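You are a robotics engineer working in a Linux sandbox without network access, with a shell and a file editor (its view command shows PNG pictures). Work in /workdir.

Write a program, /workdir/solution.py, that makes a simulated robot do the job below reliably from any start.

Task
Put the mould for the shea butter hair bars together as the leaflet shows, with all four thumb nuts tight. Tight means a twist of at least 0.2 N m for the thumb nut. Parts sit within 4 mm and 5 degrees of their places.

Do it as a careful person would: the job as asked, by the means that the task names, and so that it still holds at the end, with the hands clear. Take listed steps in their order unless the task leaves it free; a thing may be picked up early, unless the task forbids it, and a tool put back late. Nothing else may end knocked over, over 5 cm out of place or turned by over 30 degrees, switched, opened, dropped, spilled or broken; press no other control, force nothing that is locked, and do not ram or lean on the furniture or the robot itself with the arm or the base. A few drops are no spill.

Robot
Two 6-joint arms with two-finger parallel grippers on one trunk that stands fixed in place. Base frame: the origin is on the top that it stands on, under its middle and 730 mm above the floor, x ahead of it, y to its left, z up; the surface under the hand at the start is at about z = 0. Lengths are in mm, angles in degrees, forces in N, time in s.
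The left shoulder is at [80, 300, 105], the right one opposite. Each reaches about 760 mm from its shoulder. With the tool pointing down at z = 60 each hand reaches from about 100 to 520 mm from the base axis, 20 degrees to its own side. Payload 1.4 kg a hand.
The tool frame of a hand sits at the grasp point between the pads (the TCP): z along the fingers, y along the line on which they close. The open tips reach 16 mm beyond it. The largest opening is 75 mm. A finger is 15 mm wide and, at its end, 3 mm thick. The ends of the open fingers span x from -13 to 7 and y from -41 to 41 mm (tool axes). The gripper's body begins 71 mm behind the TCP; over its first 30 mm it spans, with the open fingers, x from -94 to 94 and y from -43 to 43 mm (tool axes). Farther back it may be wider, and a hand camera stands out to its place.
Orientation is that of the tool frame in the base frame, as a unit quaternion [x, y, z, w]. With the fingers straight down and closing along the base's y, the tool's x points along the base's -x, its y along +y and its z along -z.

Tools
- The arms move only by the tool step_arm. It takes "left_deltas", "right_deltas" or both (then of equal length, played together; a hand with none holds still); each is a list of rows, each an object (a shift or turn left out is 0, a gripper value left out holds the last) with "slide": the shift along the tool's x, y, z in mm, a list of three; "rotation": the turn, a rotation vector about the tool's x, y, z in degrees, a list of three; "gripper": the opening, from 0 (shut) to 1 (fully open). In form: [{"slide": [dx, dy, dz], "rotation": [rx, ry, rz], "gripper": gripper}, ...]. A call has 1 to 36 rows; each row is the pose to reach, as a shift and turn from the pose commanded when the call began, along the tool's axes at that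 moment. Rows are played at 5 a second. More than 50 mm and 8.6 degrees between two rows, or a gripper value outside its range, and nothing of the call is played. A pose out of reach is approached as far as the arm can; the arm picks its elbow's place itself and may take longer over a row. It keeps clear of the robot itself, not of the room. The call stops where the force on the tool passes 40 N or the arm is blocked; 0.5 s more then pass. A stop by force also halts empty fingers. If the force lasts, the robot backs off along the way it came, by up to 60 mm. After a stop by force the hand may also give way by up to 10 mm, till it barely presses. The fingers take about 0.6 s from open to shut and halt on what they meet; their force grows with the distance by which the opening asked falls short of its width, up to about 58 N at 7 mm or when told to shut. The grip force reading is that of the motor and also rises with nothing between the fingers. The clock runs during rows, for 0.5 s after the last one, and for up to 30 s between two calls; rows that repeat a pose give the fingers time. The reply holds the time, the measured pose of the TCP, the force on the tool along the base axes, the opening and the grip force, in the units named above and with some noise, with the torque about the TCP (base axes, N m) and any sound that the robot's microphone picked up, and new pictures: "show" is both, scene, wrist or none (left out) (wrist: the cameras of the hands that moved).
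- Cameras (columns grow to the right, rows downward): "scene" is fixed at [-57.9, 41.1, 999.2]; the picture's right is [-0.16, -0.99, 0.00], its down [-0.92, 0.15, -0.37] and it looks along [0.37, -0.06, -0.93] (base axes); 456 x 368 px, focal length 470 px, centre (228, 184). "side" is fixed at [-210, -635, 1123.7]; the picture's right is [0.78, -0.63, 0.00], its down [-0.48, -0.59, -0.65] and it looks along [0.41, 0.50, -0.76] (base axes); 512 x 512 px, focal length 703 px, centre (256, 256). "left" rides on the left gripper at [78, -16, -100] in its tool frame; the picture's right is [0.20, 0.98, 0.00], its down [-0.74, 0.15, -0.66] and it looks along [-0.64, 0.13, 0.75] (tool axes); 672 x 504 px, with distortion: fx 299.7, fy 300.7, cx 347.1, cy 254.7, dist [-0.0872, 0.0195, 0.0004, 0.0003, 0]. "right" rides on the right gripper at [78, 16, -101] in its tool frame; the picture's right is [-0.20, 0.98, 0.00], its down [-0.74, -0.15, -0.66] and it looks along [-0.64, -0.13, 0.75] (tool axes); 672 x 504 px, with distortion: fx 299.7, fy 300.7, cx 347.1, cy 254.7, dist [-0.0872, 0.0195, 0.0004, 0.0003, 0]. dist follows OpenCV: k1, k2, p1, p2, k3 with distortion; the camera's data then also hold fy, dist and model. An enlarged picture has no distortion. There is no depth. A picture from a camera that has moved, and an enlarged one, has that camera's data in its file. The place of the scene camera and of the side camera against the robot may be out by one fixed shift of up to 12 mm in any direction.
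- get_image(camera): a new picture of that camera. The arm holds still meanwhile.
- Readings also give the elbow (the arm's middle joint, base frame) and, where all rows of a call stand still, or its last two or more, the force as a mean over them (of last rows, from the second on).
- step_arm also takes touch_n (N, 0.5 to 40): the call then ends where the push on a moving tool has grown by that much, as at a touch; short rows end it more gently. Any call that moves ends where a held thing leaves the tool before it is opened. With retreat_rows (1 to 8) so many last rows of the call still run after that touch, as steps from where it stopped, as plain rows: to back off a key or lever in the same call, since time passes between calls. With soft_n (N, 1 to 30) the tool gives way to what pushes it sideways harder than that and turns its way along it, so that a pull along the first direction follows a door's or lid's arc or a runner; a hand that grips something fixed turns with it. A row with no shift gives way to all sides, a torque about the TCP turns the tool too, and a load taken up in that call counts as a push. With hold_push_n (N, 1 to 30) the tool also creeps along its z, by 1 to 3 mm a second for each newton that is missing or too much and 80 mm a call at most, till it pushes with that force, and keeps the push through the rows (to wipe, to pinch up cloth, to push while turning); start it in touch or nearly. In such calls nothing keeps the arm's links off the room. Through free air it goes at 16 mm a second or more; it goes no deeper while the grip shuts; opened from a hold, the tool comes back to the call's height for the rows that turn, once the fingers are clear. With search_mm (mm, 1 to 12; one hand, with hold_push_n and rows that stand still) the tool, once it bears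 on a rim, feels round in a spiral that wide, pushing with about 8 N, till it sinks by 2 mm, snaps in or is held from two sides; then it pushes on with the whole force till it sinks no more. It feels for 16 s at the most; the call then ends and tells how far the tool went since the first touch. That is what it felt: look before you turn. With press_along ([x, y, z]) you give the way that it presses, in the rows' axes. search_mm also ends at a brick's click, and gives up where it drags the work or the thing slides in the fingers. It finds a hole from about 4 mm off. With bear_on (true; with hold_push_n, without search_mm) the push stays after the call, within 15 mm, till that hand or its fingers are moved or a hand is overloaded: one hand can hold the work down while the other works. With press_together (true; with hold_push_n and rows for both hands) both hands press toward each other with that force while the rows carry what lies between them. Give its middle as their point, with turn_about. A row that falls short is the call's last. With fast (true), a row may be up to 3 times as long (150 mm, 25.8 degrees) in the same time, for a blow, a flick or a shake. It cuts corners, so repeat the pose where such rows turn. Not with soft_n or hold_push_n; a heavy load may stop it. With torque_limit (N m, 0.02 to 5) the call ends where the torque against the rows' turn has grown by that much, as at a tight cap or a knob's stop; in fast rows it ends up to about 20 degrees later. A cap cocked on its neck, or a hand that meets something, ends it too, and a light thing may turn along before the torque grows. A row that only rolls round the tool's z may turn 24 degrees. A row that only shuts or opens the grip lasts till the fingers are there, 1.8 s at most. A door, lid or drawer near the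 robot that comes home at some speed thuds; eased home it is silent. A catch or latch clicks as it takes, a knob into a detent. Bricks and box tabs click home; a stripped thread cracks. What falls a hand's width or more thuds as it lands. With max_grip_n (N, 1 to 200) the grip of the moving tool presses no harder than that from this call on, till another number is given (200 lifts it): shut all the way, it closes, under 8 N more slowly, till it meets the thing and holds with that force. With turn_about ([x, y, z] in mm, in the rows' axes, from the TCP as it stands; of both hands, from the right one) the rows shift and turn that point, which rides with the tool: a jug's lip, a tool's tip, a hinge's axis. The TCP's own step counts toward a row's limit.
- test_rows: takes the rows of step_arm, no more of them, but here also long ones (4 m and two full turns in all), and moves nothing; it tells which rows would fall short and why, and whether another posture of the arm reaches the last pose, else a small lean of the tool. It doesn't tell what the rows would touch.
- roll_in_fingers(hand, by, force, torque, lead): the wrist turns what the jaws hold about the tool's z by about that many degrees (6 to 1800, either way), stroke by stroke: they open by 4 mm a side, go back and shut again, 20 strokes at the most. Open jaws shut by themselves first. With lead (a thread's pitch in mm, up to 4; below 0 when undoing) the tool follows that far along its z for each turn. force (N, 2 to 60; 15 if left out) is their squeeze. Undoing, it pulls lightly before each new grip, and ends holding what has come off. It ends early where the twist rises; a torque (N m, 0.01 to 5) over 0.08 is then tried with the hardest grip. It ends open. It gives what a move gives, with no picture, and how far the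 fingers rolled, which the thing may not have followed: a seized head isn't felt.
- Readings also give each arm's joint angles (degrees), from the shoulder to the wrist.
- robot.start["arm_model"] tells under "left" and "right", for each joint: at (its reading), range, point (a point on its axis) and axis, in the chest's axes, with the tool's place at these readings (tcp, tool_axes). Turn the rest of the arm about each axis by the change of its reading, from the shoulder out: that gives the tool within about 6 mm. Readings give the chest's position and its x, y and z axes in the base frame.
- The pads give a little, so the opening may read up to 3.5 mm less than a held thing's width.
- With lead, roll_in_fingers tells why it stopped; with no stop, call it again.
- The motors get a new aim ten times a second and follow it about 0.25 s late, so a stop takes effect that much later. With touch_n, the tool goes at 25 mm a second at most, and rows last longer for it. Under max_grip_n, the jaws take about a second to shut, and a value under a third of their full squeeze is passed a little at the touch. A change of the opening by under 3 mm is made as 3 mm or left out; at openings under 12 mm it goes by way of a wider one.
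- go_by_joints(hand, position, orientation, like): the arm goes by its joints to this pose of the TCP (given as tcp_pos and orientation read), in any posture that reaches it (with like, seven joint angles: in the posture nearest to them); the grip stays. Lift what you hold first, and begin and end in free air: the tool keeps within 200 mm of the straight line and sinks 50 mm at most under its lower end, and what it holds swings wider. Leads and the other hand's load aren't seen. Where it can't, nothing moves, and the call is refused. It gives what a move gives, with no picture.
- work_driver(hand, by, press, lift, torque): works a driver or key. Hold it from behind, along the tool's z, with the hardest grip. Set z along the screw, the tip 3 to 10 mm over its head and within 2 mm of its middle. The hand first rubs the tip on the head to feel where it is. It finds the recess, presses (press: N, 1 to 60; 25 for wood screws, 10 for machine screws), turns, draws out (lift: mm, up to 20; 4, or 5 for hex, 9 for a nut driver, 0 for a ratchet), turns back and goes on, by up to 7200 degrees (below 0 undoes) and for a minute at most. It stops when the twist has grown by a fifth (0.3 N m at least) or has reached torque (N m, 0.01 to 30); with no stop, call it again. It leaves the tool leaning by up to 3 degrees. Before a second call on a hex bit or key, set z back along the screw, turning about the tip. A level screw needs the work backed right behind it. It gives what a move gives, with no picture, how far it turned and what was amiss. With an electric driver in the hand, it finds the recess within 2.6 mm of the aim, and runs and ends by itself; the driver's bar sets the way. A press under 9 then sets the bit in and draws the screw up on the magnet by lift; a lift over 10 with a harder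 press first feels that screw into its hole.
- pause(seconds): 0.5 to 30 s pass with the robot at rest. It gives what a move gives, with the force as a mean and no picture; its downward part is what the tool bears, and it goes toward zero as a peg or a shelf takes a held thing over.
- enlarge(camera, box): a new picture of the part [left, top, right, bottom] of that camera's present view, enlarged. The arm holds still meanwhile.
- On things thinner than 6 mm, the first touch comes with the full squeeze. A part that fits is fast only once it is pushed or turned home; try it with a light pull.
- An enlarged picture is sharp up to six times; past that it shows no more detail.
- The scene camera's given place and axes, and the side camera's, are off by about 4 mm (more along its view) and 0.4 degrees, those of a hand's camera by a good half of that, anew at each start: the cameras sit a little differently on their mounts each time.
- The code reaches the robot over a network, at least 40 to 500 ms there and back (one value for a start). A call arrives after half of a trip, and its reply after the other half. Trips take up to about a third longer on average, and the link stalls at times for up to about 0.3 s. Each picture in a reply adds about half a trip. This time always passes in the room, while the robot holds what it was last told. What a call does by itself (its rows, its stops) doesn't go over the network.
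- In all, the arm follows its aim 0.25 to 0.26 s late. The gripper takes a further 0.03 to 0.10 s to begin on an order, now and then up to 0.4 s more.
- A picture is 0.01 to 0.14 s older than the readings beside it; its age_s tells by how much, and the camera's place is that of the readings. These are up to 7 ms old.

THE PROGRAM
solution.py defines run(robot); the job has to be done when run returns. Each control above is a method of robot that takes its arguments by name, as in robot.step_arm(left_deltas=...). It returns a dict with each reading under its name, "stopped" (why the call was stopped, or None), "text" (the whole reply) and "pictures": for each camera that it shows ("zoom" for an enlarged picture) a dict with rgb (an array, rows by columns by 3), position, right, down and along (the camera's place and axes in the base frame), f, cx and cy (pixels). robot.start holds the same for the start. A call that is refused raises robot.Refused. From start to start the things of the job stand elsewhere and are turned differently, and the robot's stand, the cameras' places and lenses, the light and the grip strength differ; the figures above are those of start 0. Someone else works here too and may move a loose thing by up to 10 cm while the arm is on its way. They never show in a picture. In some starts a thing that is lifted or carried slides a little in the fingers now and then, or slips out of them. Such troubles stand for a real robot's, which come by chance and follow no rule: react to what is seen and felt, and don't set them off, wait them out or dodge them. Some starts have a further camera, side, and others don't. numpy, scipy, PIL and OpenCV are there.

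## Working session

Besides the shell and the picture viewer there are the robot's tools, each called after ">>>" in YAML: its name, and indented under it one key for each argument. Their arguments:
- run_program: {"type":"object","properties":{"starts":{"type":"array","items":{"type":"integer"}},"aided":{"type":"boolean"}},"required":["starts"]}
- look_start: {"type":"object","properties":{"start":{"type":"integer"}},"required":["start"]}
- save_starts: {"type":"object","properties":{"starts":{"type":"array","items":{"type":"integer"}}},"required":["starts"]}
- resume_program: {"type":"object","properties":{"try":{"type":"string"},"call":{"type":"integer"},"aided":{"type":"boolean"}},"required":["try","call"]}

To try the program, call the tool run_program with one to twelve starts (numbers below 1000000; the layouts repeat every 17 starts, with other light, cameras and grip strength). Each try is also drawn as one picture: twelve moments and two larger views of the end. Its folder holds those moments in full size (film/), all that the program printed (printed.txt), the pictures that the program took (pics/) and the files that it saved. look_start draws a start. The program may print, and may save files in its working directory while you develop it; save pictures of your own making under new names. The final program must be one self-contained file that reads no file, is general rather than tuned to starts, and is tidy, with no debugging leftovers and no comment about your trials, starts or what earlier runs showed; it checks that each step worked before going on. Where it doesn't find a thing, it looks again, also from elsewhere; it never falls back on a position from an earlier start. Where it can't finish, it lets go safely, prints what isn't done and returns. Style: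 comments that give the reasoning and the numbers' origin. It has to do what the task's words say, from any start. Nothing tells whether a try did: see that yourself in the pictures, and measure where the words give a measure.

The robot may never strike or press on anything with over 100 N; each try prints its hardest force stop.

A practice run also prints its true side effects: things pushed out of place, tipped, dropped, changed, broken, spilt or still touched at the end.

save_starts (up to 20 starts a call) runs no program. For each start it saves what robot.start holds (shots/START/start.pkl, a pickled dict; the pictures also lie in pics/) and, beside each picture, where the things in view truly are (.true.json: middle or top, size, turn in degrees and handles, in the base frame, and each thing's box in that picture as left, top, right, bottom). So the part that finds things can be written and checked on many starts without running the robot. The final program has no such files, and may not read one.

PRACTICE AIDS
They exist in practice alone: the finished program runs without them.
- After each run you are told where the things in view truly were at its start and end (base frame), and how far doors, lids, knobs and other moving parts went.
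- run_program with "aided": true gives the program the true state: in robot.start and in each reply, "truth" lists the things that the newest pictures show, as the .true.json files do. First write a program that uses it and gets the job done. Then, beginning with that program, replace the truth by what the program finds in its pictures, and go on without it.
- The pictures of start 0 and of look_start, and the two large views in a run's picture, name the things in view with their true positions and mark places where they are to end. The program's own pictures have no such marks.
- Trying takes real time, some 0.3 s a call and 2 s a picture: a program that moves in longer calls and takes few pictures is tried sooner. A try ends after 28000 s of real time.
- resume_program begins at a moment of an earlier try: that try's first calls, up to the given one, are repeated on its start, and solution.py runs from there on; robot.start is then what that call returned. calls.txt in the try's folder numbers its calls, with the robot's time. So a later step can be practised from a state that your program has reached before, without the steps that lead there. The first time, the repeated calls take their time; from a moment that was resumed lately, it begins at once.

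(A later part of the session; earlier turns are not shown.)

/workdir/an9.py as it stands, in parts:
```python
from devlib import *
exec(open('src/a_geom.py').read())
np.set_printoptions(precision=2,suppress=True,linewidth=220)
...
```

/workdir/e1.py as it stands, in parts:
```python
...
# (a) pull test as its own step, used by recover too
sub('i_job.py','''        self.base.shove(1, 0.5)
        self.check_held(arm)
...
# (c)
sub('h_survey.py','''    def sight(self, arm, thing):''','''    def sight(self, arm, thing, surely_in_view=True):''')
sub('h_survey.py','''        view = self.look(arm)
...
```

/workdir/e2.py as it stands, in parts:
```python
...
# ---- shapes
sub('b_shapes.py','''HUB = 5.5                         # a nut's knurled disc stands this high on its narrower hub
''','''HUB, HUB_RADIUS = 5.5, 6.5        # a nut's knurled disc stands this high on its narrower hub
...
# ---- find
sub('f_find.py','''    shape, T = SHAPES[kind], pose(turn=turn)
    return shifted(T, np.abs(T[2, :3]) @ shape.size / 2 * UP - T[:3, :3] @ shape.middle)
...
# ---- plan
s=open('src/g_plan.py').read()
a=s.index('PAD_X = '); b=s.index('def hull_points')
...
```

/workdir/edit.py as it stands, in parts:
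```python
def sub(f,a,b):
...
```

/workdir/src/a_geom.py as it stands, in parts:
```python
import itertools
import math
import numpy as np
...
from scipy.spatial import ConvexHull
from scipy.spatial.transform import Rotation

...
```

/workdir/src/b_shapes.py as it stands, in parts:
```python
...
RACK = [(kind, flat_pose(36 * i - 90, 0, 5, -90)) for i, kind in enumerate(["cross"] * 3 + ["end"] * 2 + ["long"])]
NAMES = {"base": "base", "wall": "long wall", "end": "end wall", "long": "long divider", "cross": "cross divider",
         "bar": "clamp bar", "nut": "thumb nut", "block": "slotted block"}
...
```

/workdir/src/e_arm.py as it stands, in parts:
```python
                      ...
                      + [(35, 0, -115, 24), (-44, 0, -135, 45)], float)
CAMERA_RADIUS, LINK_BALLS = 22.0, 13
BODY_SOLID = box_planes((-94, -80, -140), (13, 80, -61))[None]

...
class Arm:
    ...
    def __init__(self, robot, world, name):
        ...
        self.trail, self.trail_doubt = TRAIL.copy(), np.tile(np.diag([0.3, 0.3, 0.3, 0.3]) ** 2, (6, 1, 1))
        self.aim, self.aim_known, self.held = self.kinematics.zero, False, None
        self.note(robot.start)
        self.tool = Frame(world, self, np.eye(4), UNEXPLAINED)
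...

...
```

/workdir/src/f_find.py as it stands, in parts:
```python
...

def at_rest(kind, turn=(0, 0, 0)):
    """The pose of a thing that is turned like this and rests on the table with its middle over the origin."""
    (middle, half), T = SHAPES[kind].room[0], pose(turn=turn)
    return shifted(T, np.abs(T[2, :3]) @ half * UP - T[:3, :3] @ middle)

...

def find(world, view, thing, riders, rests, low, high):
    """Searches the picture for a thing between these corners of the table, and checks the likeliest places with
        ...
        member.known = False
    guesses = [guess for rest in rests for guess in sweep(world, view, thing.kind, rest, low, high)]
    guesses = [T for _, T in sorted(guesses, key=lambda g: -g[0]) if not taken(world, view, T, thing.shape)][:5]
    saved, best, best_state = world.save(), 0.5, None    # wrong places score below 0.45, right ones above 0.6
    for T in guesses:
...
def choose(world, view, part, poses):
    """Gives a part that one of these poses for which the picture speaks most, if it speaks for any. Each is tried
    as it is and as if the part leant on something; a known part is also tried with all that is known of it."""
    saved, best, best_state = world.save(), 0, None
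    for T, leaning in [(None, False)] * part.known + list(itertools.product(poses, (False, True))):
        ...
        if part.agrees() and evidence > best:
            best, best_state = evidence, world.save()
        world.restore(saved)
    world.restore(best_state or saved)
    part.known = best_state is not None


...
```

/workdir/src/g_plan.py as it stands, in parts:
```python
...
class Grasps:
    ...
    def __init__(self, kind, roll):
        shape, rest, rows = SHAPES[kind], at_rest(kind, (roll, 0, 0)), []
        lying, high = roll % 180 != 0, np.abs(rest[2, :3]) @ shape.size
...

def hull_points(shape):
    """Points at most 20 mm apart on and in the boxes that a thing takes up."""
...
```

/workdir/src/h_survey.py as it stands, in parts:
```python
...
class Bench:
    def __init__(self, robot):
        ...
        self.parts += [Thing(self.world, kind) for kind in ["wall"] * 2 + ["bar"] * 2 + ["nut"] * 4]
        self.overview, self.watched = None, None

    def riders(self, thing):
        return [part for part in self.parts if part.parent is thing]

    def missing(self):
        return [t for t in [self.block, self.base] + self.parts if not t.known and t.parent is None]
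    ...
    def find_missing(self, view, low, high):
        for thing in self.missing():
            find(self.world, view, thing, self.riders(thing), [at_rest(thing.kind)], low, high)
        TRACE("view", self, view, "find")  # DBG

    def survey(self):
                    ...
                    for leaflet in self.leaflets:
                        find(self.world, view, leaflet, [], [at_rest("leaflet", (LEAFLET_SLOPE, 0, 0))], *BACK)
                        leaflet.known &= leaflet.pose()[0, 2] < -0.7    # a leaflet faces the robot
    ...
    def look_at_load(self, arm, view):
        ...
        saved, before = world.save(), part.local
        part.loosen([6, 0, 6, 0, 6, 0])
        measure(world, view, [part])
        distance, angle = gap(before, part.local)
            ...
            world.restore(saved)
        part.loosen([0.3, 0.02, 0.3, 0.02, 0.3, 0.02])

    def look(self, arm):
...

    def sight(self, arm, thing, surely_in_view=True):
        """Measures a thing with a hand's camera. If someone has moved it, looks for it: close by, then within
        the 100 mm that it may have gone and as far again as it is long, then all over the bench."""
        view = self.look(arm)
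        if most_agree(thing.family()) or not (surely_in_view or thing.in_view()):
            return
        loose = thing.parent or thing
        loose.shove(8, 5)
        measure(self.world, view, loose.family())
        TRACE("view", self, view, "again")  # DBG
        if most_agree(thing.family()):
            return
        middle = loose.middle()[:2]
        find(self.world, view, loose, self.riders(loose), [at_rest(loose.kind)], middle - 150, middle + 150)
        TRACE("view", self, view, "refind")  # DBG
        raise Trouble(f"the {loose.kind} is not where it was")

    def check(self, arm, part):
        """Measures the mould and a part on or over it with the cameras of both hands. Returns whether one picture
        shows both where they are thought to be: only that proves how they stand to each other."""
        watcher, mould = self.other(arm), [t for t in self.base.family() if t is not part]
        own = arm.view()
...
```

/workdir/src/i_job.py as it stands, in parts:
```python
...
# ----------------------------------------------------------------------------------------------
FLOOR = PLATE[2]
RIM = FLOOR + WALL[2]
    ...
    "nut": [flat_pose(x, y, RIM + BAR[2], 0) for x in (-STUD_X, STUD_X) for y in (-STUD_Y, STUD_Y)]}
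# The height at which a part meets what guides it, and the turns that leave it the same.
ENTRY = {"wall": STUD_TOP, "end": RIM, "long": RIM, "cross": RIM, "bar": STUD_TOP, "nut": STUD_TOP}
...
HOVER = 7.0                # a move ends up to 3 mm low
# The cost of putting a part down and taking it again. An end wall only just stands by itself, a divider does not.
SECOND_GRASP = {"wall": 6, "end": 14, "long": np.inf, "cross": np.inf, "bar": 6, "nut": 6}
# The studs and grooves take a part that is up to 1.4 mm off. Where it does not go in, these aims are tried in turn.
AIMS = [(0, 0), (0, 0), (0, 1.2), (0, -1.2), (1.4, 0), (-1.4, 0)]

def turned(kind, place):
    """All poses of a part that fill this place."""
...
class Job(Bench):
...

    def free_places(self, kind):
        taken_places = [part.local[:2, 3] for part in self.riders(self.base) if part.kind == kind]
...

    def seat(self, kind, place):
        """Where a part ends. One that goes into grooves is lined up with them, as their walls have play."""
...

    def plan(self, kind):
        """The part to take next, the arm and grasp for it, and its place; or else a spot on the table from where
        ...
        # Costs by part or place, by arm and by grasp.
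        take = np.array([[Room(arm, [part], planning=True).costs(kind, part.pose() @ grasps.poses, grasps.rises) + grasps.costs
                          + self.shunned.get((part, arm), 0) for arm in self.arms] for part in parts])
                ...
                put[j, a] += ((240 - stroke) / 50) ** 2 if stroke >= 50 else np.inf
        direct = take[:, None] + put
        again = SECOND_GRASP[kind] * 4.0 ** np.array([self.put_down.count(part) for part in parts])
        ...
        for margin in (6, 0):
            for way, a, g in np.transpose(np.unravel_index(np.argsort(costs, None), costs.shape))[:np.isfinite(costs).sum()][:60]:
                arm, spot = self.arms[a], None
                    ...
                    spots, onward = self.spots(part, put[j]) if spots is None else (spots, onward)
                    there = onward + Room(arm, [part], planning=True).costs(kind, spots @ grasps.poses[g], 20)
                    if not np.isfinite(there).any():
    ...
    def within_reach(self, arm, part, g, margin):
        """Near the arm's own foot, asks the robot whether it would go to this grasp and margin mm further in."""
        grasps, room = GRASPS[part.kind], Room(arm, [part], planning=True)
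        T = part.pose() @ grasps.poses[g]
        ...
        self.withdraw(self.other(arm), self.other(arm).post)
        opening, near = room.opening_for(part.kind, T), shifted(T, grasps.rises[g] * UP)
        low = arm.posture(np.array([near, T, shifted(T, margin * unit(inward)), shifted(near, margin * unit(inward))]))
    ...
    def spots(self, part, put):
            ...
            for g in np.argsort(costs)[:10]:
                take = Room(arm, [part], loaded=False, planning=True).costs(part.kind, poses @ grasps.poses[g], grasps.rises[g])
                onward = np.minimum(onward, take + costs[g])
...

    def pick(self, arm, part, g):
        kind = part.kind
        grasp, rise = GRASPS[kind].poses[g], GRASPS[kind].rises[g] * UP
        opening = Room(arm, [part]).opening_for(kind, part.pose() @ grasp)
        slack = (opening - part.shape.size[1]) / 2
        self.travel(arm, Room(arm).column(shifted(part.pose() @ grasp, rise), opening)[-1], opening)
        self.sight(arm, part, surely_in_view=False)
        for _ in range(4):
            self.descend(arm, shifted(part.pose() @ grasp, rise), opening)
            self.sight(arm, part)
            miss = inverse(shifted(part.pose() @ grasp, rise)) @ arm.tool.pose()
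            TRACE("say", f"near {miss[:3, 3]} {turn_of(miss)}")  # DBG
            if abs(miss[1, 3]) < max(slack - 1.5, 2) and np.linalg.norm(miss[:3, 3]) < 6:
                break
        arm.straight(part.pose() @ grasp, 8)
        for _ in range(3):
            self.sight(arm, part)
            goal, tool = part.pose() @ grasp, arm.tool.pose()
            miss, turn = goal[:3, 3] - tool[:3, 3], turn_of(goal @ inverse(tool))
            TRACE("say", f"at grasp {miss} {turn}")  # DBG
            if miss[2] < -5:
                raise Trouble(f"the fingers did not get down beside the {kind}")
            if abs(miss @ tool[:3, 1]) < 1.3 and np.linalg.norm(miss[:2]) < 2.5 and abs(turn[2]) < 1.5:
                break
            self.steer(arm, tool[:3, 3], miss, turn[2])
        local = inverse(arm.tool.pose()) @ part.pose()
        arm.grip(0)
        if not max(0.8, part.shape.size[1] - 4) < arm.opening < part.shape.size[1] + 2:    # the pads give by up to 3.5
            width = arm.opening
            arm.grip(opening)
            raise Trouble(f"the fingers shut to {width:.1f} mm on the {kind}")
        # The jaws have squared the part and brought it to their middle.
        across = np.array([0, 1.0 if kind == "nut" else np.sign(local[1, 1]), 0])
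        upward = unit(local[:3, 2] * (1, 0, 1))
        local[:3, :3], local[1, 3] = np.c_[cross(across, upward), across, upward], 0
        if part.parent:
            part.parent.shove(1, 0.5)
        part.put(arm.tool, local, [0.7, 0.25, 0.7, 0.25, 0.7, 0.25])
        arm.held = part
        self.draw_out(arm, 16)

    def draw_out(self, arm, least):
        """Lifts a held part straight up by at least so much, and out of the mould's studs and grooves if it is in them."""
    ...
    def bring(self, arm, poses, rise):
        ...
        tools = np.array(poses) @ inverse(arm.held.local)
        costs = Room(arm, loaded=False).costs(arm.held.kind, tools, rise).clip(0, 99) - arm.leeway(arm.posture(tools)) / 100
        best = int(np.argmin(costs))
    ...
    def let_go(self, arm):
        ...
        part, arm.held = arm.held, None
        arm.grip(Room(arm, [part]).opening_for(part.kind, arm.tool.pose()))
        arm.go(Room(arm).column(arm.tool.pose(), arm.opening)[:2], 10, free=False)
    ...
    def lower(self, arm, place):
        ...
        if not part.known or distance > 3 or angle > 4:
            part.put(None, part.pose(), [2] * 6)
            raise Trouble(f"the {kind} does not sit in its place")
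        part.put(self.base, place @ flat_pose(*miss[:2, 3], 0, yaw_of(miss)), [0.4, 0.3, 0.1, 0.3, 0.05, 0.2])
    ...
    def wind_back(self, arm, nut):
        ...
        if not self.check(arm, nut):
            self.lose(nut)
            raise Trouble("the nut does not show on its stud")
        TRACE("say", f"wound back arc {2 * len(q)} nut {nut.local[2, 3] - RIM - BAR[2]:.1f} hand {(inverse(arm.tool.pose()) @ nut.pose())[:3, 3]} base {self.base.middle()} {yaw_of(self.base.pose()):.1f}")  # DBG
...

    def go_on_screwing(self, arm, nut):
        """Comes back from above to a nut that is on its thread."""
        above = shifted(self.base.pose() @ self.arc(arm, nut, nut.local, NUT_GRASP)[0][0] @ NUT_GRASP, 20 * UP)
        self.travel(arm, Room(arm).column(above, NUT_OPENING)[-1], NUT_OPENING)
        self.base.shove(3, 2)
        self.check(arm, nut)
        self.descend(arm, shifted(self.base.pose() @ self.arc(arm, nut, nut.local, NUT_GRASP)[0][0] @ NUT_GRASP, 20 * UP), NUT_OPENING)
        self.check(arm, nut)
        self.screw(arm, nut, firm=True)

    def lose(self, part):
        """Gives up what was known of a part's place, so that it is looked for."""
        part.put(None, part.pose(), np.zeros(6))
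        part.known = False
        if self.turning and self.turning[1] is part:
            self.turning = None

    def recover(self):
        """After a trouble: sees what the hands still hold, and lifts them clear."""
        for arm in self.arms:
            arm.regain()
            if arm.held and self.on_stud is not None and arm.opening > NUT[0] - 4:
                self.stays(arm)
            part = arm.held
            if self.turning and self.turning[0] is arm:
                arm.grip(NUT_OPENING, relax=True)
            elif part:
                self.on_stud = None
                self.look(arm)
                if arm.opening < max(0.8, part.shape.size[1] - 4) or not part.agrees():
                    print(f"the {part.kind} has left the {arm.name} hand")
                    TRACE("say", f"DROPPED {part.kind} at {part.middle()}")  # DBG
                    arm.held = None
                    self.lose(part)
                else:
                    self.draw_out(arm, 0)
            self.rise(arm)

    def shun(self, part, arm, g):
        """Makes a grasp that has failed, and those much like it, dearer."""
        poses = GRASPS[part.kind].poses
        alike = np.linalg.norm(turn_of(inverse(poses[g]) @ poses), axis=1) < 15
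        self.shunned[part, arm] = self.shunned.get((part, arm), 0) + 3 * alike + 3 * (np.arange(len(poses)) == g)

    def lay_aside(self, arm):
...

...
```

```bash
cd /workdir; cat > e3.py <<'EOF'
from edit import sub
s=open('src/i_job.py').read()
a=s.index('FLOOR = PLATE[2]'); b=s.index('# The height at which a part meets')
steps=s[a:b]; s=s[:a]+s[b:]
a=s.index('    def free_places'); b=s.index('    def seat(')
free=s[a:b]; s=s[:a]+s[b:]
a=s.index('    def lose('); b=s.index('    def recover(')
s=s[:a]+s[b:]
open('src/i_job.py','w').write(s)
sub('b_shapes.py','NAMES = {',steps+'NAMES = {')
sub('h_survey.py','    def missing(self):',free+'    def missing(self):')
sub('h_survey.py','''        self.overview, self.watched = None, None
''','''        self.overview, self.watched = None, None
        self.lost = {}     # the last pose of each part that has fallen or been moved, until it is found again
        self.empty = []    # points round which a hand's camera has looked for it in vain
''')
sub('h_survey.py','''            find(self.world, view, thing, self.riders(thing), [at_rest(thing.kind)], low, high)
        TRACE("view", self, view, "find")  # DBG
''','''            if thing in self.lost:
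                self.find_lost(view, thing, low, high)
            else:
                find(self.world, view, thing, self.riders(thing), low, high)
        TRACE("view", self, view, "find")  # DBG
''')
sub('h_survey.py','''find(self.world, view, leaflet, [], [at_rest("leaflet", (LEAFLET_SLOPE, 0, 0))], *BACK)''','''find(self.world, view, leaflet, [], *BACK, LEAFLET_SLOPE)''')
sub('f_find.py','def find(world, view, thing, riders, rests, low, high):','def find(world, view, thing, riders, low, high, roll=0):')
sub('f_find.py','''    guesses = [guess for rest in rests for guess in sweep(world, view, thing.kind, rest, low, high)]
    guesses = [T for _, T in sorted(guesses, key=lambda g: -g[0]) if not taken(world, view, T, thing.shape)][:5]
''','''    guesses = sweep(world, view, thing.kind, at_rest(thing.kind, roll), low, high)
    guesses = [T for _, T in guesses if not taken(world, view, T, thing.shape)][:5]
''')
sub('f_find.py','''def at_rest(kind, turn=(0, 0, 0)):
    """The pose of a thing that is turned like this and rests on the table with its middle over the origin."""
    (middle, half), T = SHAPES[kind].room[0], pose(turn=turn)''','''def at_rest(kind, roll):
    """The pose of a thing that has rolled by so much about its length and rests on the table, over the origin."""
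    (middle, half), T = SHAPES[kind].room[0], pose(turn=(roll, 0, 0))''')
sub('g_plan.py','at_rest(kind, (roll, 0, 0))','at_rest(kind, roll)')
sub('f_find.py','''    as it is and as if the part leant on something; a known part is also tried with all that is known of it."""
    saved, best, best_state = world.save(), 0, None''','''    as it is and as if the part leant on something. Returns whether a known part's own pose beat them all."""
    saved, best, best_state, kept = world.save(), 0, None, False''')
sub('f_find.py','''            best, best_state = evidence, world.save()
        world.restore(saved)
    world.restore(best_state or saved)
    part.known = best_state is not None
''','''            best, best_state, kept = evidence, world.save(), T is None
        world.restore(saved)
    world.restore(best_state or saved)
    part.known = best_state is not None
    return kept
''')
sub('h_survey.py','''        part.loosen([6, 0, 6, 0, 6, 0])
''','''        part.loosen([6, 0, 6, 0, 6, 0], parents_axes=True)
''')
sub('h_survey.py','''        part.loosen([0.3, 0.02, 0.3, 0.02, 0.3, 0.02])
''','''        part.loosen([0.3, 0.02, 0.3, 0.02, 0.3, 0.02], parents_axes=True)
''')
s=open('src/h_survey.py').read()
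a=s.index('    def sight('); b=s.index('    def check(')
s=s[:a]+'''    def sight(self, arm, thing, surely_in_view=True):
        """Measures a thing with a hand's camera. If it does not show there or close by, it has to be looked for;
        the base or the block within the 100 mm that someone may have moved it, and half its length."""
        view = self.look(arm)
        if most_agree(thing.family()) or not (surely_in_view or thing.in_view()):
            return
        loose = thing.parent or thing
        loose.shove(8, 5)
        measure(self.world, view, loose.family())
        TRACE("view", self, view, "again")  # DBG
        if most_agree(thing.family()):
            return
        if loose in self.parts or most_agree(loose.family()):
            self.lose(thing)
            raise Trouble(f"the {NAMES[thing.kind]} is not where it was")
        middle = loose.middle()[:2]
        find(self.world, view, loose, self.riders(loose), middle - 150, middle + 150)
        TRACE("view", self, view, "refind")  # DBG
        raise Trouble(f"the {NAMES[loose.kind]} is not where it was")

'''+s[b:]+'''
    def lose(self, part):
        """Gives up what was known of a part's place, so that it is looked for."""
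        part.put(None, part.pose())
        part.known, self.lost[part] = False, part.pose()

    def level_under(self, point):
        return max([0] + [bed.shape.size[2] for bed in (self.block, self.base)
                          if (np.abs(apply(inverse(bed.pose()), point)[:2]) < bed.shape.size[:2] / 2).all()])

    def find_lost(self, view, part, low, high):
        """Searches a picture for a part that may have fallen: in the block's slots, in its places on the base,
        and standing, leaning or lying on the table or on either of those two, which are about 15 mm high."""
        kind, swept, part.known = part.kind, [], False
        for level, roll in itertools.product((0, 15), (0, 45, 90)):
            for score, T in sweep(self.world, view, kind, shifted(at_rest(kind, roll), level * UP), low, high):
                off = self.level_under(apply(T, part.shape.middle)) - level
                if abs(off) < 3:
                    swept.append((score, shifted(T, off * UP)))
        slots = [slot for other, slot in RACK if part.shape.size[1] < SHAPES[other].size[1] + 1]
        homes = [self.block.pose() @ slot for slot in slots] + [self.base.pose() @ P for P in self.free_places(kind)]
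        beneath = [self.block, self.base] + [t for t in self.riders(self.base) if t.kind != kind]

        def possible(T):
            return ((T[:2, 3] > low).all() and (T[:2, 3] < high).all() and not taken(self.world, view, T, part.shape, beneath)
                    and all(np.linalg.norm(T[:2, 3] - point[:2]) > 60 for point in self.empty))

        guesses = [T for _, T in sorted(swept, key=lambda guess: -guess[0]) if possible(T)][:8] + list(filter(possible, homes))
        choose(self.world, view, part, [P for T in guesses for P in look_alikes(part, T, self.lost[part][:3, 0])])

    def vantage(self, point, sides):
        """An arm and a posture for a steep view of a point of the table, from none of these sides."""
        tools, options = shifted(GRASPS["nut"].poses, point) @ pose((50, 0, -150)), []
        for arm in self.arms:
            q, room = arm.posture(tools), Room(arm, planning=True)
            rays = (tools @ arm.camera.local)[:, :3, 3] - point
            rays /= np.linalg.norm(rays, axis=1)[:, None]
            costs = room.strain(q, FULLY_OPEN) + 6 * ramp(rays[:, 2], 0.9, 0.6) + sum(8 * ramp(rays @ side, 0.7, 1) for side in sides)
            options += [(costs[i] + CARRY_HEIGHT - min(CARRY_HEIGHT, room.clearance(q[i], FULLY_OPEN)[2]), arm, q[i], rays[i])
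                        for i in np.flatnonzero(np.isfinite(costs))]
        if not options:
            raise Hopeless("a part has gone out of reach")
        return min(options, key=lambda option: option[0])[1:]

    def close_in(self, part):
        """Looks round where a lost part is thought to be, until views from two sides agree on how it lies."""
        point, sides = part.middle() * (1, 1, 0), []
        for _ in range(5):
            arm, q, side = self.vantage(point, sides)
            sides.append(side)
            self.withdraw(self.other(arm), self.other(arm).post)
            self.travel(arm, q, FULLY_OPEN)
            view = self.look(arm)
            if part.known and not part.in_view():
                continue
            again = part.known and part.agrees()
            if not again:
                self.find_lost(view, part, point[:2] - 170, point[:2] + 170)
            if part.known:
                view = arm.view(apply(part.pose(), hull_points(part.shape)))
                kept = choose(self.world, view, part, look_alikes(part, part.pose(), self.lost[part][:3, 0]))
                TRACE("view", self, view, "find")  # DBG
                TRACE("say", f"close in {part.kind} known {part.known} again {again} kept {kept} at {part.middle()} up {part.pose()[:3, 2].round(2).tolist()} y {part.pose()[:3, 1].round(2).tolist()}")  # DBG
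                if kept and again:
                    return True
                point = part.middle() * (1, 1, 0)
        self.empty.append(point)
        part.known = False
        return False

    def hunt(self, part):
        """Finds a lost part: round where it was last, or else all over the bench."""
        if not part.known and not self.empty and self.close_in(part):
            return
        self.survey()
        if not self.close_in(part):
            raise Trouble(f"what looked like the {NAMES[part.kind]} from afar is not it")
'''
open('src/h_survey.py','w').write(s)

# ---- job
sub('i_job.py','''    def plan(self, kind):''','''    def put_costs(self, arm, kind, place):
        """For each grasp, the cost of putting a part in this place with it."""
        grasps, loose = GRASPS[kind], [part for part in self.parts if part.kind == kind and part.parent is None]
        tools, costs = (self.base.pose() @ turned(kind, place))[:, None] @ grasps.poses[grasps.final], np.full(len(grasps.poses), np.inf)
        costs[grasps.final] = Room(arm, loose, False, True).costs(grasps.width, tools, ENTRY[kind] + HOVER - place[2, 3]).min(0)
        if kind == "nut":    # the wrist rolls by 240 degrees at most; shorter strokes make slow work
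            stroke = 2 * len(self.strokes(Room(arm, loose + self.base.family(), False, True), place, NUT_GRASP)[0])
            costs += ((240 - stroke) / 50) ** 2 if stroke >= 50 else np.inf
        return costs

    def take_costs(self, arm, part):
        grasps = grasps_for(part)
        costs = Room(arm, [part], planning=True).costs(grasps.width, part.pose() @ grasps.poses, grasps.rises)
        return costs + grasps.costs + self.shunned.get((part, arm, grasps), 0)

    def plan(self, kind):''')
s=open('src/i_job.py').read()
a=s.index('        take = np.array([[Room'); b=s.index('        direct = take')
s=s[:a]+'''        take = np.array([[self.take_costs(arm, part) for arm in self.arms] for part in parts])
        put = np.array([[self.put_costs(arm, kind, place) for arm in self.arms] for place in places])
'''+s[b:]
a=s.index('    def pick('); b=s.index('    def draw_out(')
s=s[:a]+'''    def pick(self, arm, part, g):
        grasps, name = grasps_for(part), NAMES[part.kind]
        grasp = grasps.poses[g]
        near = shifted(grasp, grasps.rises[g] * grasps.up)
        opening = Room(arm, [part]).opening_for(grasps.width, part.pose() @ (near if grasps.flat else grasp))
        slack = (opening - grasps.width) / 2
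        self.travel(arm, Room(arm).column(part.pose() @ near, opening)[-1], opening)
        self.sight(arm, part, surely_in_view=False)
        for _ in range(4):
            self.descend(arm, part.pose() @ near, opening)
            self.sight(arm, part)
            miss = inverse(part.pose() @ near) @ arm.tool.pose()
            TRACE("say", f"near {miss[:3, 3]} {turn_of(miss)}")  # DBG
            if abs(miss[1, 3]) < max(slack - 1.5, 2) and np.linalg.norm(miss[:3, 3]) < 6:
                break
        arm.straight(part.pose() @ grasp, 8, free=not grasps.flat)
        for _ in range(3):
            self.sight(arm, part)
            goal, tool = part.pose() @ grasp, arm.tool.pose()
            miss, turn = goal[:3, 3] - tool[:3, 3], turn_of(goal @ inverse(tool))
            TRACE("say", f"at grasp {miss} {turn}")  # DBG
            if miss[2] < -5:
                raise Trouble(f"the fingers did not get down beside the {name}")
            if abs(miss @ tool[:3, 1]) < 1.3 and np.linalg.norm(miss[:2]) < 2.5 and abs(turn[2]) < 1.5:
                break
            self.steer(arm, tool[:3, 3], miss, turn[2])
        if grasps.flat:    # 3 mm past the touch, so that the soft wrist sets both fingertips down
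            arm.straight(shifted(part.pose() @ grasp, -4.5 * UP), 3, free=False)
        self.seize(arm, part, grasps, g)
        self.draw_out(arm, 16)

    def seize(self, arm, part, grasps, g):
        """Shuts the fingers on a part; on the edges of a flat one with 20 N, which will not buckle it."""
        local, opening, grasp = inverse(arm.tool.pose()) @ part.pose(), arm.opening, grasps.poses[g]
        arm.grip(0, 20 if grasps.flat else 200)
        arm.least = max(0.8, grasps.width - 4)    # the pads give by up to 3.5
        if not arm.least < arm.opening < grasps.width + 2:
            width = arm.opening
            arm.grip(opening)
            raise Trouble(f"the fingers shut to {width:.1f} mm on the {NAMES[part.kind]}")
        if part.parent is self.block:
            self.block.shove(1, 0.5)
        # The jaws have squared the part and brought it to their middle.
        across, middle = local[:3, :3] @ grasp[:3, 1], apply(local, grasp[:3, 3])
        part.put(arm.tool, pose(middle * (1, 0, 1), np.degrees(np.cross(across, (0, 1, 0)))) @ shifted(local, -middle))
        part.loosen([0.7, 0.25, 0.7, 0.25, 0.7, 0.25], parents_axes=True)
        arm.held = part

'''+s[b:]
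a=s.index('    def go_on_screwing('); b=s.index('    def undone(')
s=s[:a]+'''    def go_on_screwing(self, arm, nut):
        """Comes back from above to a nut that is on its thread."""
        def above():
            return shifted(self.base.pose() @ self.arc(arm, nut, nut.local, NUT_GRASP)[0][0] @ NUT_GRASP, 20 * UP)

        self.withdraw(self.other(arm), self.other(arm).post)
        self.travel(arm, Room(arm).column(above(), NUT_OPENING)[-1], NUT_OPENING)
        self.base.shove(3, 2)
        nut.loosen([0, 0, 2, 0, 0, 0])
        seen = self.check(arm, nut)
        self.descend(arm, above(), NUT_OPENING)
        if not (self.check(arm, nut) or seen):
            self.turning = None
            self.lose(nut)
            raise Trouble("the nut is not on its stud")
        self.screw(arm, nut, firm=True)

    def fetch_overturned(self, part):
        """Picks up a part that is not upright, if possible with the hand that need not put it in its place."""
        onward = [min(self.put_costs(arm, part.kind, place).min() for place in self.free_places(part.kind)) for arm in self.arms]
        costs = np.array([self.take_costs(arm, part) + min(cost, 15) for arm, cost in zip(self.arms, onward[::-1])])
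        for a, g in cheapest(costs, 40):
            arm, grasps = self.arms[a], grasps_for(part)
            if (room_for_two(inverse(grasps.poses[g]), grasps.width, GRASPS[part.kind]).max() > HAND_GAP
                    and self.within_reach(arm, part, g, 4)):
                TRACE("say", f"fetch {part.kind} {arm.name} cost {costs[a, g]:.1f} grasp {grasps.poses[g][:3, 3]} {grasps.poses[g][:3, 2]}")  # DBG
                self.withdraw(self.other(arm), self.other(arm).post)
                with self.shunning(part, arm, grasps, g):
                    return self.pick(arm, part, g)
        raise Trouble(f"no hand can take the {NAMES[part.kind]} as it lies")

    def meeting(self, giver, taker, costs):
        """A pose in the air for the giver's part, and the taker's grasp there, given the costs of its grasps."""
        part, random = giver.held, self.world.random
        grasps, back = GRASPS[part.kind].poses, pose((0, 0, -STAND_OFF))
        rooms = Room(giver, [taker]), Room(taker, [giver, part])

        def weigh(poses, g):
            tools = poses @ inverse(part.local), poses @ grasps[g]
            q = [arm.posture(np.array([T, T @ back])) for arm, T in zip((giver, taker), tools)]
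            fit = np.flatnonzero(np.minimum(giver.leeway(q[0]), taker.leeway(q[1])).min(0) > 8)[:400]
            sums, balls = costs[g[fit]], []
            for room, postures in zip(rooms, q):
                postures = postures[:, fit]
                things, own, height = np.min(room.clearance(postures, 60), 1)
                sums = (sums + 20 * (ramp(things, 50, 10) + ramp(own, 30, 0) + ramp(height, CARRY_HEIGHT + 10, 60))
                        + (((postures[0] - room.arm.aside(-40)) / (60, 60, 60, 90, 50, 120)) ** 2).sum(1))
                balls.append(room.arm.balls(postures[0], 60))
            for (some, radii), (others, _) in (balls, balls[::-1]):    # each arm against the other's links
                apart = np.linalg.norm(some[:, :, None] - others[:, None, -LINK_BALLS:], axis=-1).min(2) - radii - 48
                sums = sums + 20 * ramp(apart.min(1), 50, 0)
            order = np.argsort(sums)[:20]
            return poses[fit[order]], g[fit[order]], sums[order]

        poses = np.tile(np.eye(4), (30000, 1, 1))
        poses[:, :3, :3] = Rotation.from_quat(random.normal(size=(len(poses), 4))).as_matrix()
        poses[:, :3, 3] = random.normal((320, 0, 240), (50, 80, 40), (len(poses), 3))
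        poses, g, sums = weigh(poses, random.choice(cheapest(costs, 12)[:, 0], len(poses)))
        for spread in (20, 12, 6) * (len(poses) > 0):
            shakes = [pose(*random.normal(0, (1.5 * spread, spread / 1.5), (3, 2)).T) for _ in range(20 * len(poses))]
            poses, g, sums = weigh(np.vstack([poses, np.repeat(poses, 20, 0) @ shakes]), np.r_[g, np.repeat(g, 20)])
        if not len(poses) or sums[0] - costs[g[0]] > 20:
            raise Trouble("the hands have no room to meet")
        TRACE("say", f"meeting cost {sums[0]:.1f} of which grasp {costs[g[0]]:.1f} at {poses[0][:3, 3]} up {poses[0][:3, 2].round(2).tolist()} grasp {grasps[g[0]][:3, 3]} {grasps[g[0]][:3, 2]}")  # DBG
        return poses[0], g[0]

    def back_off(self, arm, opening):
        arm.regain()
        arm.grip(opening)
        arm.straight(arm.tool.pose() @ pose((0, 0, -STAND_OFF)), free=False)

    def hand_over(self, giver):
        """Turns a part the right way up by passing it to the other hand, which takes it by its top."""
        part, taker = giver.held, self.other(giver)
        grasps, places = GRASPS[part.kind], self.free_places(part.kind)
        self.withdraw(taker, taker.post)
        self.rise(giver)
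        self.look(giver)
        put, gaps = np.array([self.put_costs(taker, part.kind, P) for P in places]), room_for_two(part.local, giver.opening, grasps)
        costs = put.min(0).clip(0, 12) + grasps.costs + self.shunned.get((part, taker, grasps), 0) + 8 * ramp(gaps, 20, 0) ** 2
        if gaps.max() < HAND_GAP - 3:
            raise Trouble(f"the other hand has no room on the {NAMES[part.kind]}")
        T, g = self.meeting(giver, taker, np.where(gaps >= min(HAND_GAP, gaps.max()), costs, np.inf))
        self.travel(giver, giver.posture(T @ inverse(part.local)))
        self.look(giver)
        opening = grasps.width + SPARE
        self.travel(taker, taker.posture(part.pose() @ grasps.poses[g] @ pose((0, 0, -STAND_OFF))), opening)
        giver.tool.loosen([4, 4, 4, 1, 1, 1])    # no picture has yet shown the arms' errors in postures like these
        with self.shunning(part, taker, grasps, g):
            try:
                self.reach_across(taker, part, grasps.poses[g])
                self.seize(taker, part, grasps, g)
            except Trouble:
                self.back_off(taker, opening)
                raise
        giver.held = None
        self.errand = places[np.argmin(put[:, g])] if np.isfinite(put[:, g]).any() else None
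        self.back_off(giver, giver.opening + SPARE)

    def reach_across(self, arm, part, grasp):
        """Brings the fingers along their length to a part in the other hand, looking again at each stage."""
        for back in (STAND_OFF, 65, 35, 0):
            for _ in range(4):
                part.loosen([0.5] * 6)
                measure(self.world, view := arm.view(), [part])
                TRACE("view", self, view, "own")  # DBG
                if not part.agrees() and (part.in_view() or back < STAND_OFF):
                    raise Trouble(f"the {NAMES[part.kind]} does not show in the other hand")
                goal = part.pose() @ grasp @ pose((0, 0, -back))
                distance, angle = gap(goal, arm.tool.pose())
                TRACE("say", f"reach across {back} off {(inverse(goal) @ arm.tool.pose())[:3, 3]} {angle:.1f} match {part.match:.2f}")  # DBG
                if distance < 2 + back / 15 and angle < 3:
                    break
                arm.straight(goal, 8)

    def recover(self):
        """After a trouble: sees what the hands still hold, and lifts them clear."""
        for arm in self.arms:
            arm.regain()
            if arm.held and self.on_stud is not None and arm.opening > arm.least:
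                self.stays(arm)
            part = arm.held
            if self.turning and self.turning[0] is arm:
                arm.grip(NUT_OPENING, relax=True)
            elif part:
                self.on_stud = None
                self.look(arm)
                if arm.opening < arm.least or not (part.agrees() or self.slid_far(arm)):
                    print(f"the {NAMES[part.kind]} has left the {arm.name} hand")
                    TRACE("say", f"DROPPED {part.kind} at {part.middle()}")  # DBG
                    arm.held = None
                    self.lose(part)
                    arm.grip(min(FULLY_OPEN, arm.opening + SPARE))
                else:
                    self.draw_out(arm, 0)
            self.rise(arm)

    def slid_far(self, arm):
        """Looks for a part that is still between the fingers, but has turned in them or slid along them."""
        part, view = arm.held, arm.view()
        saved, best, best_state, start = self.world.save(), 0, None, part.local
        for turn, slide in itertools.product(range(-60, 61, 15), (0, 8)):
            part.put(arm.tool, pose((0, 0, 8 + slide), (0, turn, 0)) @ shifted(start, -8 * UP))
            part.loosen([6, 0.3, 6, 0.3, 6, 0.3], parents_axes=True)
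            measure(self.world, view, [part])
            if part.agrees() and part.evidence > best:
                best, best_state = part.evidence, self.world.save()
            self.world.restore(saved)
        self.world.restore(best_state or saved)
        return best_state is not None

    @contextlib.contextmanager
    def shunning(self, part, arm, grasps, g):
        """If what is done with a grasp fails, makes that grasp and those much like it dearer."""
        try:
            yield
        except Trouble:
            alike = np.linalg.norm(turn_of(inverse(grasps.poses[g]) @ grasps.poses), axis=1) < 15
            self.shunned[part, arm, grasps] = self.shunned.get((part, arm, grasps), 0) + 3 * alike + 3 * (np.arange(len(alike)) == g)
            raise

    def lay_aside(self, arm):
        """Stands what a hand holds on a bare spot of the table."""
        part = arm.held
        put = np.min([[self.put_costs(each, part.kind, P) for each in self.arms] for P in self.free_places(part.kind)], 0)
        spots, onward = self.spots(part, put)
        costs = onward.clip(0, 99) + Room(arm, loaded=False).costs(arm.opening, spots @ inverse(part.local), 20)
        if not np.isfinite(costs).any():
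            raise Trouble(f"there is no room for the {NAMES[part.kind]} on the table")
        self.set_down(arm, spots[np.argmin(costs)])

    def take_stock(self, part):
        """Counts a part that has been found again as in its place if it is there, or as on its stud."""
        local, kind = inverse(self.base.pose()) @ part.pose(), part.kind
        for place in self.free_places(kind):
            off = local[:3, 3] - place[:3, 3]
            if kind == "nut" and np.linalg.norm(off[:2]) < 3 and off[2] > -3 and local[2, 2] > 0.98:
                self.turning = min(self.arms, key=lambda arm: self.put_costs(arm, kind, place).min()), part
                return part.put(self.base, shifted(place, off[2] * UP), [0.2, 0.2, 2, 0.3, 0.3, 0])
            for P in turned(kind, place):
                if np.all(np.less(gap(P, local), (3.5, 4))):
                    return part.put(self.base, P, [0.7, 0.6, 0.1, 0.3, 0.05, 0.4])

    def step(self, kind):
        """Moves one part on: to its place, to the other hand, or to a spot from where it can be taken better."""
        if self.turning:
            return self.go_on_screwing(*self.turning)
        for arm in self.arms:
            if arm.held and arm.held.local[2, 2] > -0.4:    # the fingers do not come from its top
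                return self.hand_over(arm)
            if arm.held:    # after a trouble or a hand-over: once as it is, then with a fresh grasp
                place, self.errand = self.errand, None
                self.withdraw(self.other(arm), self.other(arm).post)
                return self.lay_aside(arm) if place is None else self.insert(arm, place)
        for part in list(self.lost):
            self.hunt(part)
            del self.lost[part], self.empty[:]
            return self.take_stock(part)
        if self.missing():
            self.survey()
        self.choose_posts()
        for part in self.parts:
            if part.kind == kind and not grasps_for(part).upright:
                return self.fetch_overturned(part)
        part, arm, grasp, place, spot = self.plan(kind)
        self.errand, watcher = place if spot is None else None, self.other(arm)
        self.withdraw(watcher, watcher.post)
        self.sight(watcher, self.base)
        with self.shunning(part, arm, GRASPS[kind], grasp):
            self.pick(arm, part, grasp)
            return self.insert(arm, place) if spot is None else self.set_down(arm, spot)

'''+s[b:]
open('src/i_job.py','w').write(s)
sub('i_job.py','''            for way, a, g in np.transpose(np.unravel_index(np.argsort(costs, None), costs.shape))[:np.isfinite(costs).sum()][:60]:''','''            for way, a, g in cheapest(costs, 60):''')
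sub('i_job.py','''def turned(kind, place):''','''def cheapest(costs, most):
    """The indices of the least of these costs that are finite."""
    return np.transpose(np.unravel_index(np.argsort(costs, None), costs.shape))[:min(most, np.isfinite(costs).sum())]


def turned(kind, place):''')
sub('i_job.py','.costs(kind, spots @ grasps.poses[g], 20)','.costs(grasps.width, spots @ grasps.poses[g], 20)')
sub('i_job.py','grasps, room = GRASPS[part.kind], Room(arm, [part], planning=True)','grasps, room = grasps_for(part), Room(arm, [part], planning=True)')
sub('i_job.py','room.opening_for(part.kind, T)','room.opening_for(grasps.width, T)')
sub('i_job.py','.costs(part.kind, poses @ grasps.poses[g], grasps.rises[g])','.costs(grasps.width, poses @ grasps.poses[g], grasps.rises[g])')
sub('i_job.py','.costs(arm.held.kind, tools, rise)','.costs(arm.held.shape.size[1], tools, rise)')
sub('i_job.py','.opening_for(part.kind, arm.tool.pose())','.opening_for(part.shape.size[1], arm.tool.pose())')
sub('i_job.py','''            self.lose(nut)
            raise Trouble("the nut does not show on its stud")''','''            raise Trouble("the nut does not show on its stud")''')
sub('i_job.py','''            part.put(None, part.pose(), [2] * 6)
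''','''            self.lose(part)
''')
sub('i_job.py','''# The cost of putting a part down and taking it again. An end wall only just stands by itself, a divider does not.
SECOND_GRASP = {"wall": 6, "end": 14, "long": np.inf, "cross": np.inf, "bar": 6, "nut": 6}
''','''# The cost of putting a part down and taking it again; the thinner it is, the less surely it stands by itself.
SECOND_GRASP = {"wall": 6, "end": 14, "long": 40, "cross": 40, "bar": 6, "nut": 6}
''')
sub('i_job.py','2 * len(places) + 8, False    # two grasps for each part, and eight troubles','2 * len(places) + 14, False    # two grasps for each part, and some more for troubles')
sub('e_arm.py','''        self.aim, self.aim_known, self.held = self.kinematics.zero, False, None
''','''        self.aim, self.aim_known = self.kinematics.zero, False
        self.held, self.least = None, 0.0    # the part in the fingers, and the least opening that it leaves them
''')
sub('a_geom.py','import itertools\n','import contextlib\nimport itertools\n')
sub('g_plan.py','def hull_points(','''STAND_OFF = 110.0    # at a hand-over, the hands come and go straight for so far
SPARE = 16.0         # and open by so much more than the part is wide
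HAND_GAP = 6.0       # the least room between them


def room_for_two(held, opening, grasps):
    """For each grasp on a part that has this pose in the other hand, how near the hands come to each other
    while the one comes and shuts and the other opens and goes."""
    def swept(width):
        hands = [np.vstack([hand_balls(wide), CAMERA_BALL]) for wide in (width, width + SPARE)]
        return np.vstack([hands[0]] + [hands[1] - (0, 0, back, 0) for back in (0, 20, 50)]).astype(np.float32)

    givers, takers = swept(opening), swept(grasps.width)
    return np.array([(cdist(apply(held @ G, takers[:, :3]), givers[:, :3]) - takers[:, 3:] - givers[:, 3]).min()
                     for G in grasps.poses])


def hull_points(''')
sub('a_geom.py','from scipy.spatial.transform','from scipy.spatial.distance import cdist\nfrom scipy.spatial.transform')
sub('e_arm.py','CAMERA_RADIUS, LINK_BALLS = 22.0, 13\n','CAMERA_BALL, LINK_BALLS = (80, 0, -107, 36), 13\nCAMERA_RADIUS = 22.0\n')
EOF
python3 e3.py && ./build.sh r_full.py && python3 - <<'EOF'
exec(open('solution.py').read())
import time
for kind in GRASPS:
    for r in (1,2):
        gs=ALL_GRASPS[kind][r]; t=time.time()
        for g in np.argsort(gs.costs)[[0,3,7]]:
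            gaps=room_for_two(inverse(gs.poses[g]),gs.width,GRASPS[kind]); o=np.argsort(GRASPS[kind].costs+8*ramp(gaps,20,0)**2+99*(gaps<6))[:3]
            print(kind,r,len(gs.costs),gs.poses[g][:3,3],gs.poses[g][:3,2],'max %.1f'%gaps.max(),'n>6:',(gaps>6).sum(),'of',len(gaps),[(round(float(gaps[i]),1),round(float(GRASPS[kind].costs[i]),1)) for i in o],'%.1fs'%(time.time()-t))
EOF
```

```text
built 2558
wall 1 72 [-22.   11.1  22.5] [ 0. -1. -0.] max 24.3 n>6: 22 of 86 [(17.7, 2.5), (14.5, 2.1), (19.6, 3.0)] 0.1s
wall 1 72 [22.  11.1 22.5] [-0. -1. -0.] max 24.3 n>6: 22 of 86 [(17.7, 2.5), (14.5, 2.1), (19.6, 3.0)] 0.2s
wall 1 72 [-19.2  12.   22.5] [-0.2 -1.  -0. ] max 16.4 n>6: 8 of 86 [(14.5, 2.5), (15.9, 3.0), (12.0, 2.1)] 0.3s
wall 2 86 [-2.  0.  4.] [ 0. -0.  1.] max 37.5 n>6: 74 of 86 [(12.8, 0.7), (28.0, 2.0), (30.7, 2.0)] 0.1s
wall 2 86 [0.8 0.  3.1] [-0.2 -0.   1. ] max 37.0 n>6: 81 of 86 [(12.6, 0.7), (12.4, 0.7), (12.7, 0.8)] 0.2s
wall 2 86 [22.  0.  4.] [-0. -0.  1.] max 52.7 n>6: 73 of 86 [(26.8, 0.4), (24.0, 0.4), (25.7, 0.5)] 0.3s
end 1 20 [-28.   13.5  22.5] [ 0. -1. -0.] max 16.3 n>6: 9 of 60 [(13.7, 1.8), (11.8, 1.5), (15.0, 2.4)] 0.1s
end 1 20 [28.  13.5 22.5] [-0. -1. -0.] max 16.3 n>6: 9 of 60 [(13.7, 1.8), (11.8, 1.5), (15.0, 2.4)] 0.1s
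end 1 20 [26.8 14.4 22.5] [-0.2 -1.  -0. ] max 29.9 n>6: 22 of 60 [(24.0, 1.4), (26.4, 1.5), (12.8, 0.4)] 0.2s
end 2 60 [-2.  0.  0.] [ 0. -0.  1.] max 22.0 n>6: 60 of 60 [(13.3, 0.0), (13.3, 0.0), (13.4, 0.1)] 0.1s
end 2 60 [ 0.8  0.  -0.9] [-0.2 -0.   1. ] max 21.8 n>6: 60 of 60 [(14.8, 0.1), (15.6, 0.3), (13.4, 0.0)] 0.1s
end 2 60 [ 3.6  0.  -1.3] [-0.3 -0.   0.9] max 23.6 n>6: 60 of 60 [(14.8, 0.1), (15.5, 0.3), (15.5, 0.4)] 0.2s
long 1 40 [-22.  16.  22.] [ 0. -1. -0.] max 17.3 n>6: 10 of 40 [(16.2, 1.2), (14.2, 0.8), (17.3, 1.7)] 0.0s
long 1 40 [22. 16. 22.] [-0. -1. -0.] max 17.3 n>6: 10 of 40 [(16.2, 1.2), (14.2, 0.8), (17.3, 1.7)] 0.1s
long 1 40 [20.8 16.9 22. ] [-0.2 -1.  -0. ] max 27.6 n>6: 13 of 40 [(21.4, 0.7), (24.0, 0.8), (25.3, 1.2)] 0.1s
long 2 40 [18.  0.  0.] [ 0. -0.  1.] max 35.2 n>6: 40 of 40 [(28.3, 0.7), (25.8, 0.7), (27.3, 0.8)] 0.0s
long 2 40 [-18.   0.   0.] [-0. -0.  1.] max 35.2 n>6: 40 of 40 [(25.8, 0.7), (28.3, 0.7), (26.9, 0.8)] 0.1s
long 2 40 [-19.2   0.   -0.9] [-0.2 -0.   1. ] max 36.9 n>6: 40 of 40 [(26.9, 0.7), (29.2, 0.7), (29.0, 0.8)] 0.1s
cross 1 20 [-35.  16.  22.] [ 0. -1. -0.] max 28.3 n>6: 26 of 60 [(8.4, 0.1), (8.7, 0.4), (21.5, 3.1)] 0.1s
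cross 1 20 [35. 16. 22.] [-0. -1. -0.] max 28.3 n>6: 26 of 60 [(8.4, 0.1), (8.7, 0.4), (21.5, 3.1)] 0.1s
cross 1 20 [33.8 16.9 22. ] [-0.2 -1.  -0. ] max 44.4 n>6: 32 of 60 [(15.4, 0.1), (14.7, 0.0), (15.8, 0.4)] 0.2s
cross 2 60 [ -2.   0. -19.] [ 0. -0.  1.] max 51.0 n>6: 60 of 60 [(50.3, 0.0), (50.3, 0.0), (50.4, 0.1)] 0.1s
cross 2 60 [  0.8   0.  -19.9] [-0.2 -0.   1. ] max 52.2 n>6: 60 of 60 [(50.3, 0.0), (50.4, 0.0), (51.1, 0.1)] 0.1s
cross 2 60 [  3.6   0.  -20.3] [-0.3 -0.   0.9] max 52.2 n>6: 60 of 60 [(50.3, 0.0), (50.3, 0.0), (51.1, 0.1)] 0.2s
bar 1 78 [-20.   12.1   7. ] [ 0. -1. -0.] max 13.0 n>6: 9 of 98 [(11.1, 4.0), (12.3, 4.5), (9.5, 3.6)] 0.1s
bar 1 78 [-16.   12.1   7. ] [-0. -1. -0.] max 40.8 n>6: 27 of 98 [(19.0, 1.0), (16.7, 0.9), (19.6, 1.3)] 0.2s
bar 1 78 [-17.2  13.    7. ] [-0.2 -1.  -0. ] max 8.0 n>6: 4 of 98 [(6.0, 4.5), (6.1, 5.3), (6.7, 6.3)] 0.3s
bar 2 98 [-2.  0. -5.] [ 0. -0.  1.] max 23.2 n>6: 37 of 98 [(17.3, 3.5), (17.8, 3.6), (15.6, 3.5)] 0.1s
bar 2 98 [ 0.8  0.  -5.9] [-0.2 -0.   1. ] max 24.0 n>6: 37 of 98 [(17.8, 3.5), (18.2, 3.6), (18.6, 3.8)] 0.2s
bar 2 98 [ 3.6  0.  -6.3] [-0.3 -0.   0.9] max 25.1 n>6: 38 of 98 [(18.4, 3.5), (18.9, 3.6), (16.4, 3.5)] 0.3s
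nut 1 20 [-2.  10.9  7.6] [ 0. -1. -0.] max 3.7 n>6: 0 of 180 [(2.8, 0.4), (3.4, 1.0), (2.0, 0.1)] 0.2s
nut 1 20 [ 0.8 11.8  7.6] [-0.2 -1.  -0. ] max 3.5 n>6: 0 of 180 [(2.3, 0.1), (2.5, 0.4), (3.2, 1.0)] 0.4s
nut 1 20 [-3.6 12.2  7.6] [ 0.3 -0.9 -0. ] max 4.2 n>6: 0 of 180 [(3.4, 0.4), (3.9, 1.0), (2.3, 0.1)] 0.6s
nut 2 180 [-2.   0.  -3.8] [ 0. -0.  1.] max 4.0 n>6: 0 of 180 [(4.0, 0.0), (4.0, 0.0), (3.9, 0.1)] 0.2s
nut 2 180 [-1.   1.7 -3.8] [ 0. -0.  1.] max 4.0 n>6: 0 of 180 [(4.0, 0.0), (4.0, 0.0), (3.9, 0.1)] 0.4s
nut 2 180 [ 1.   1.7 -3.8] [-0. -0.  1.] max 4.0 n>6: 0 of 180 [(4.0, 0.0), (4.0, 0.0), (3.9, 0.1)] 0.6s
```

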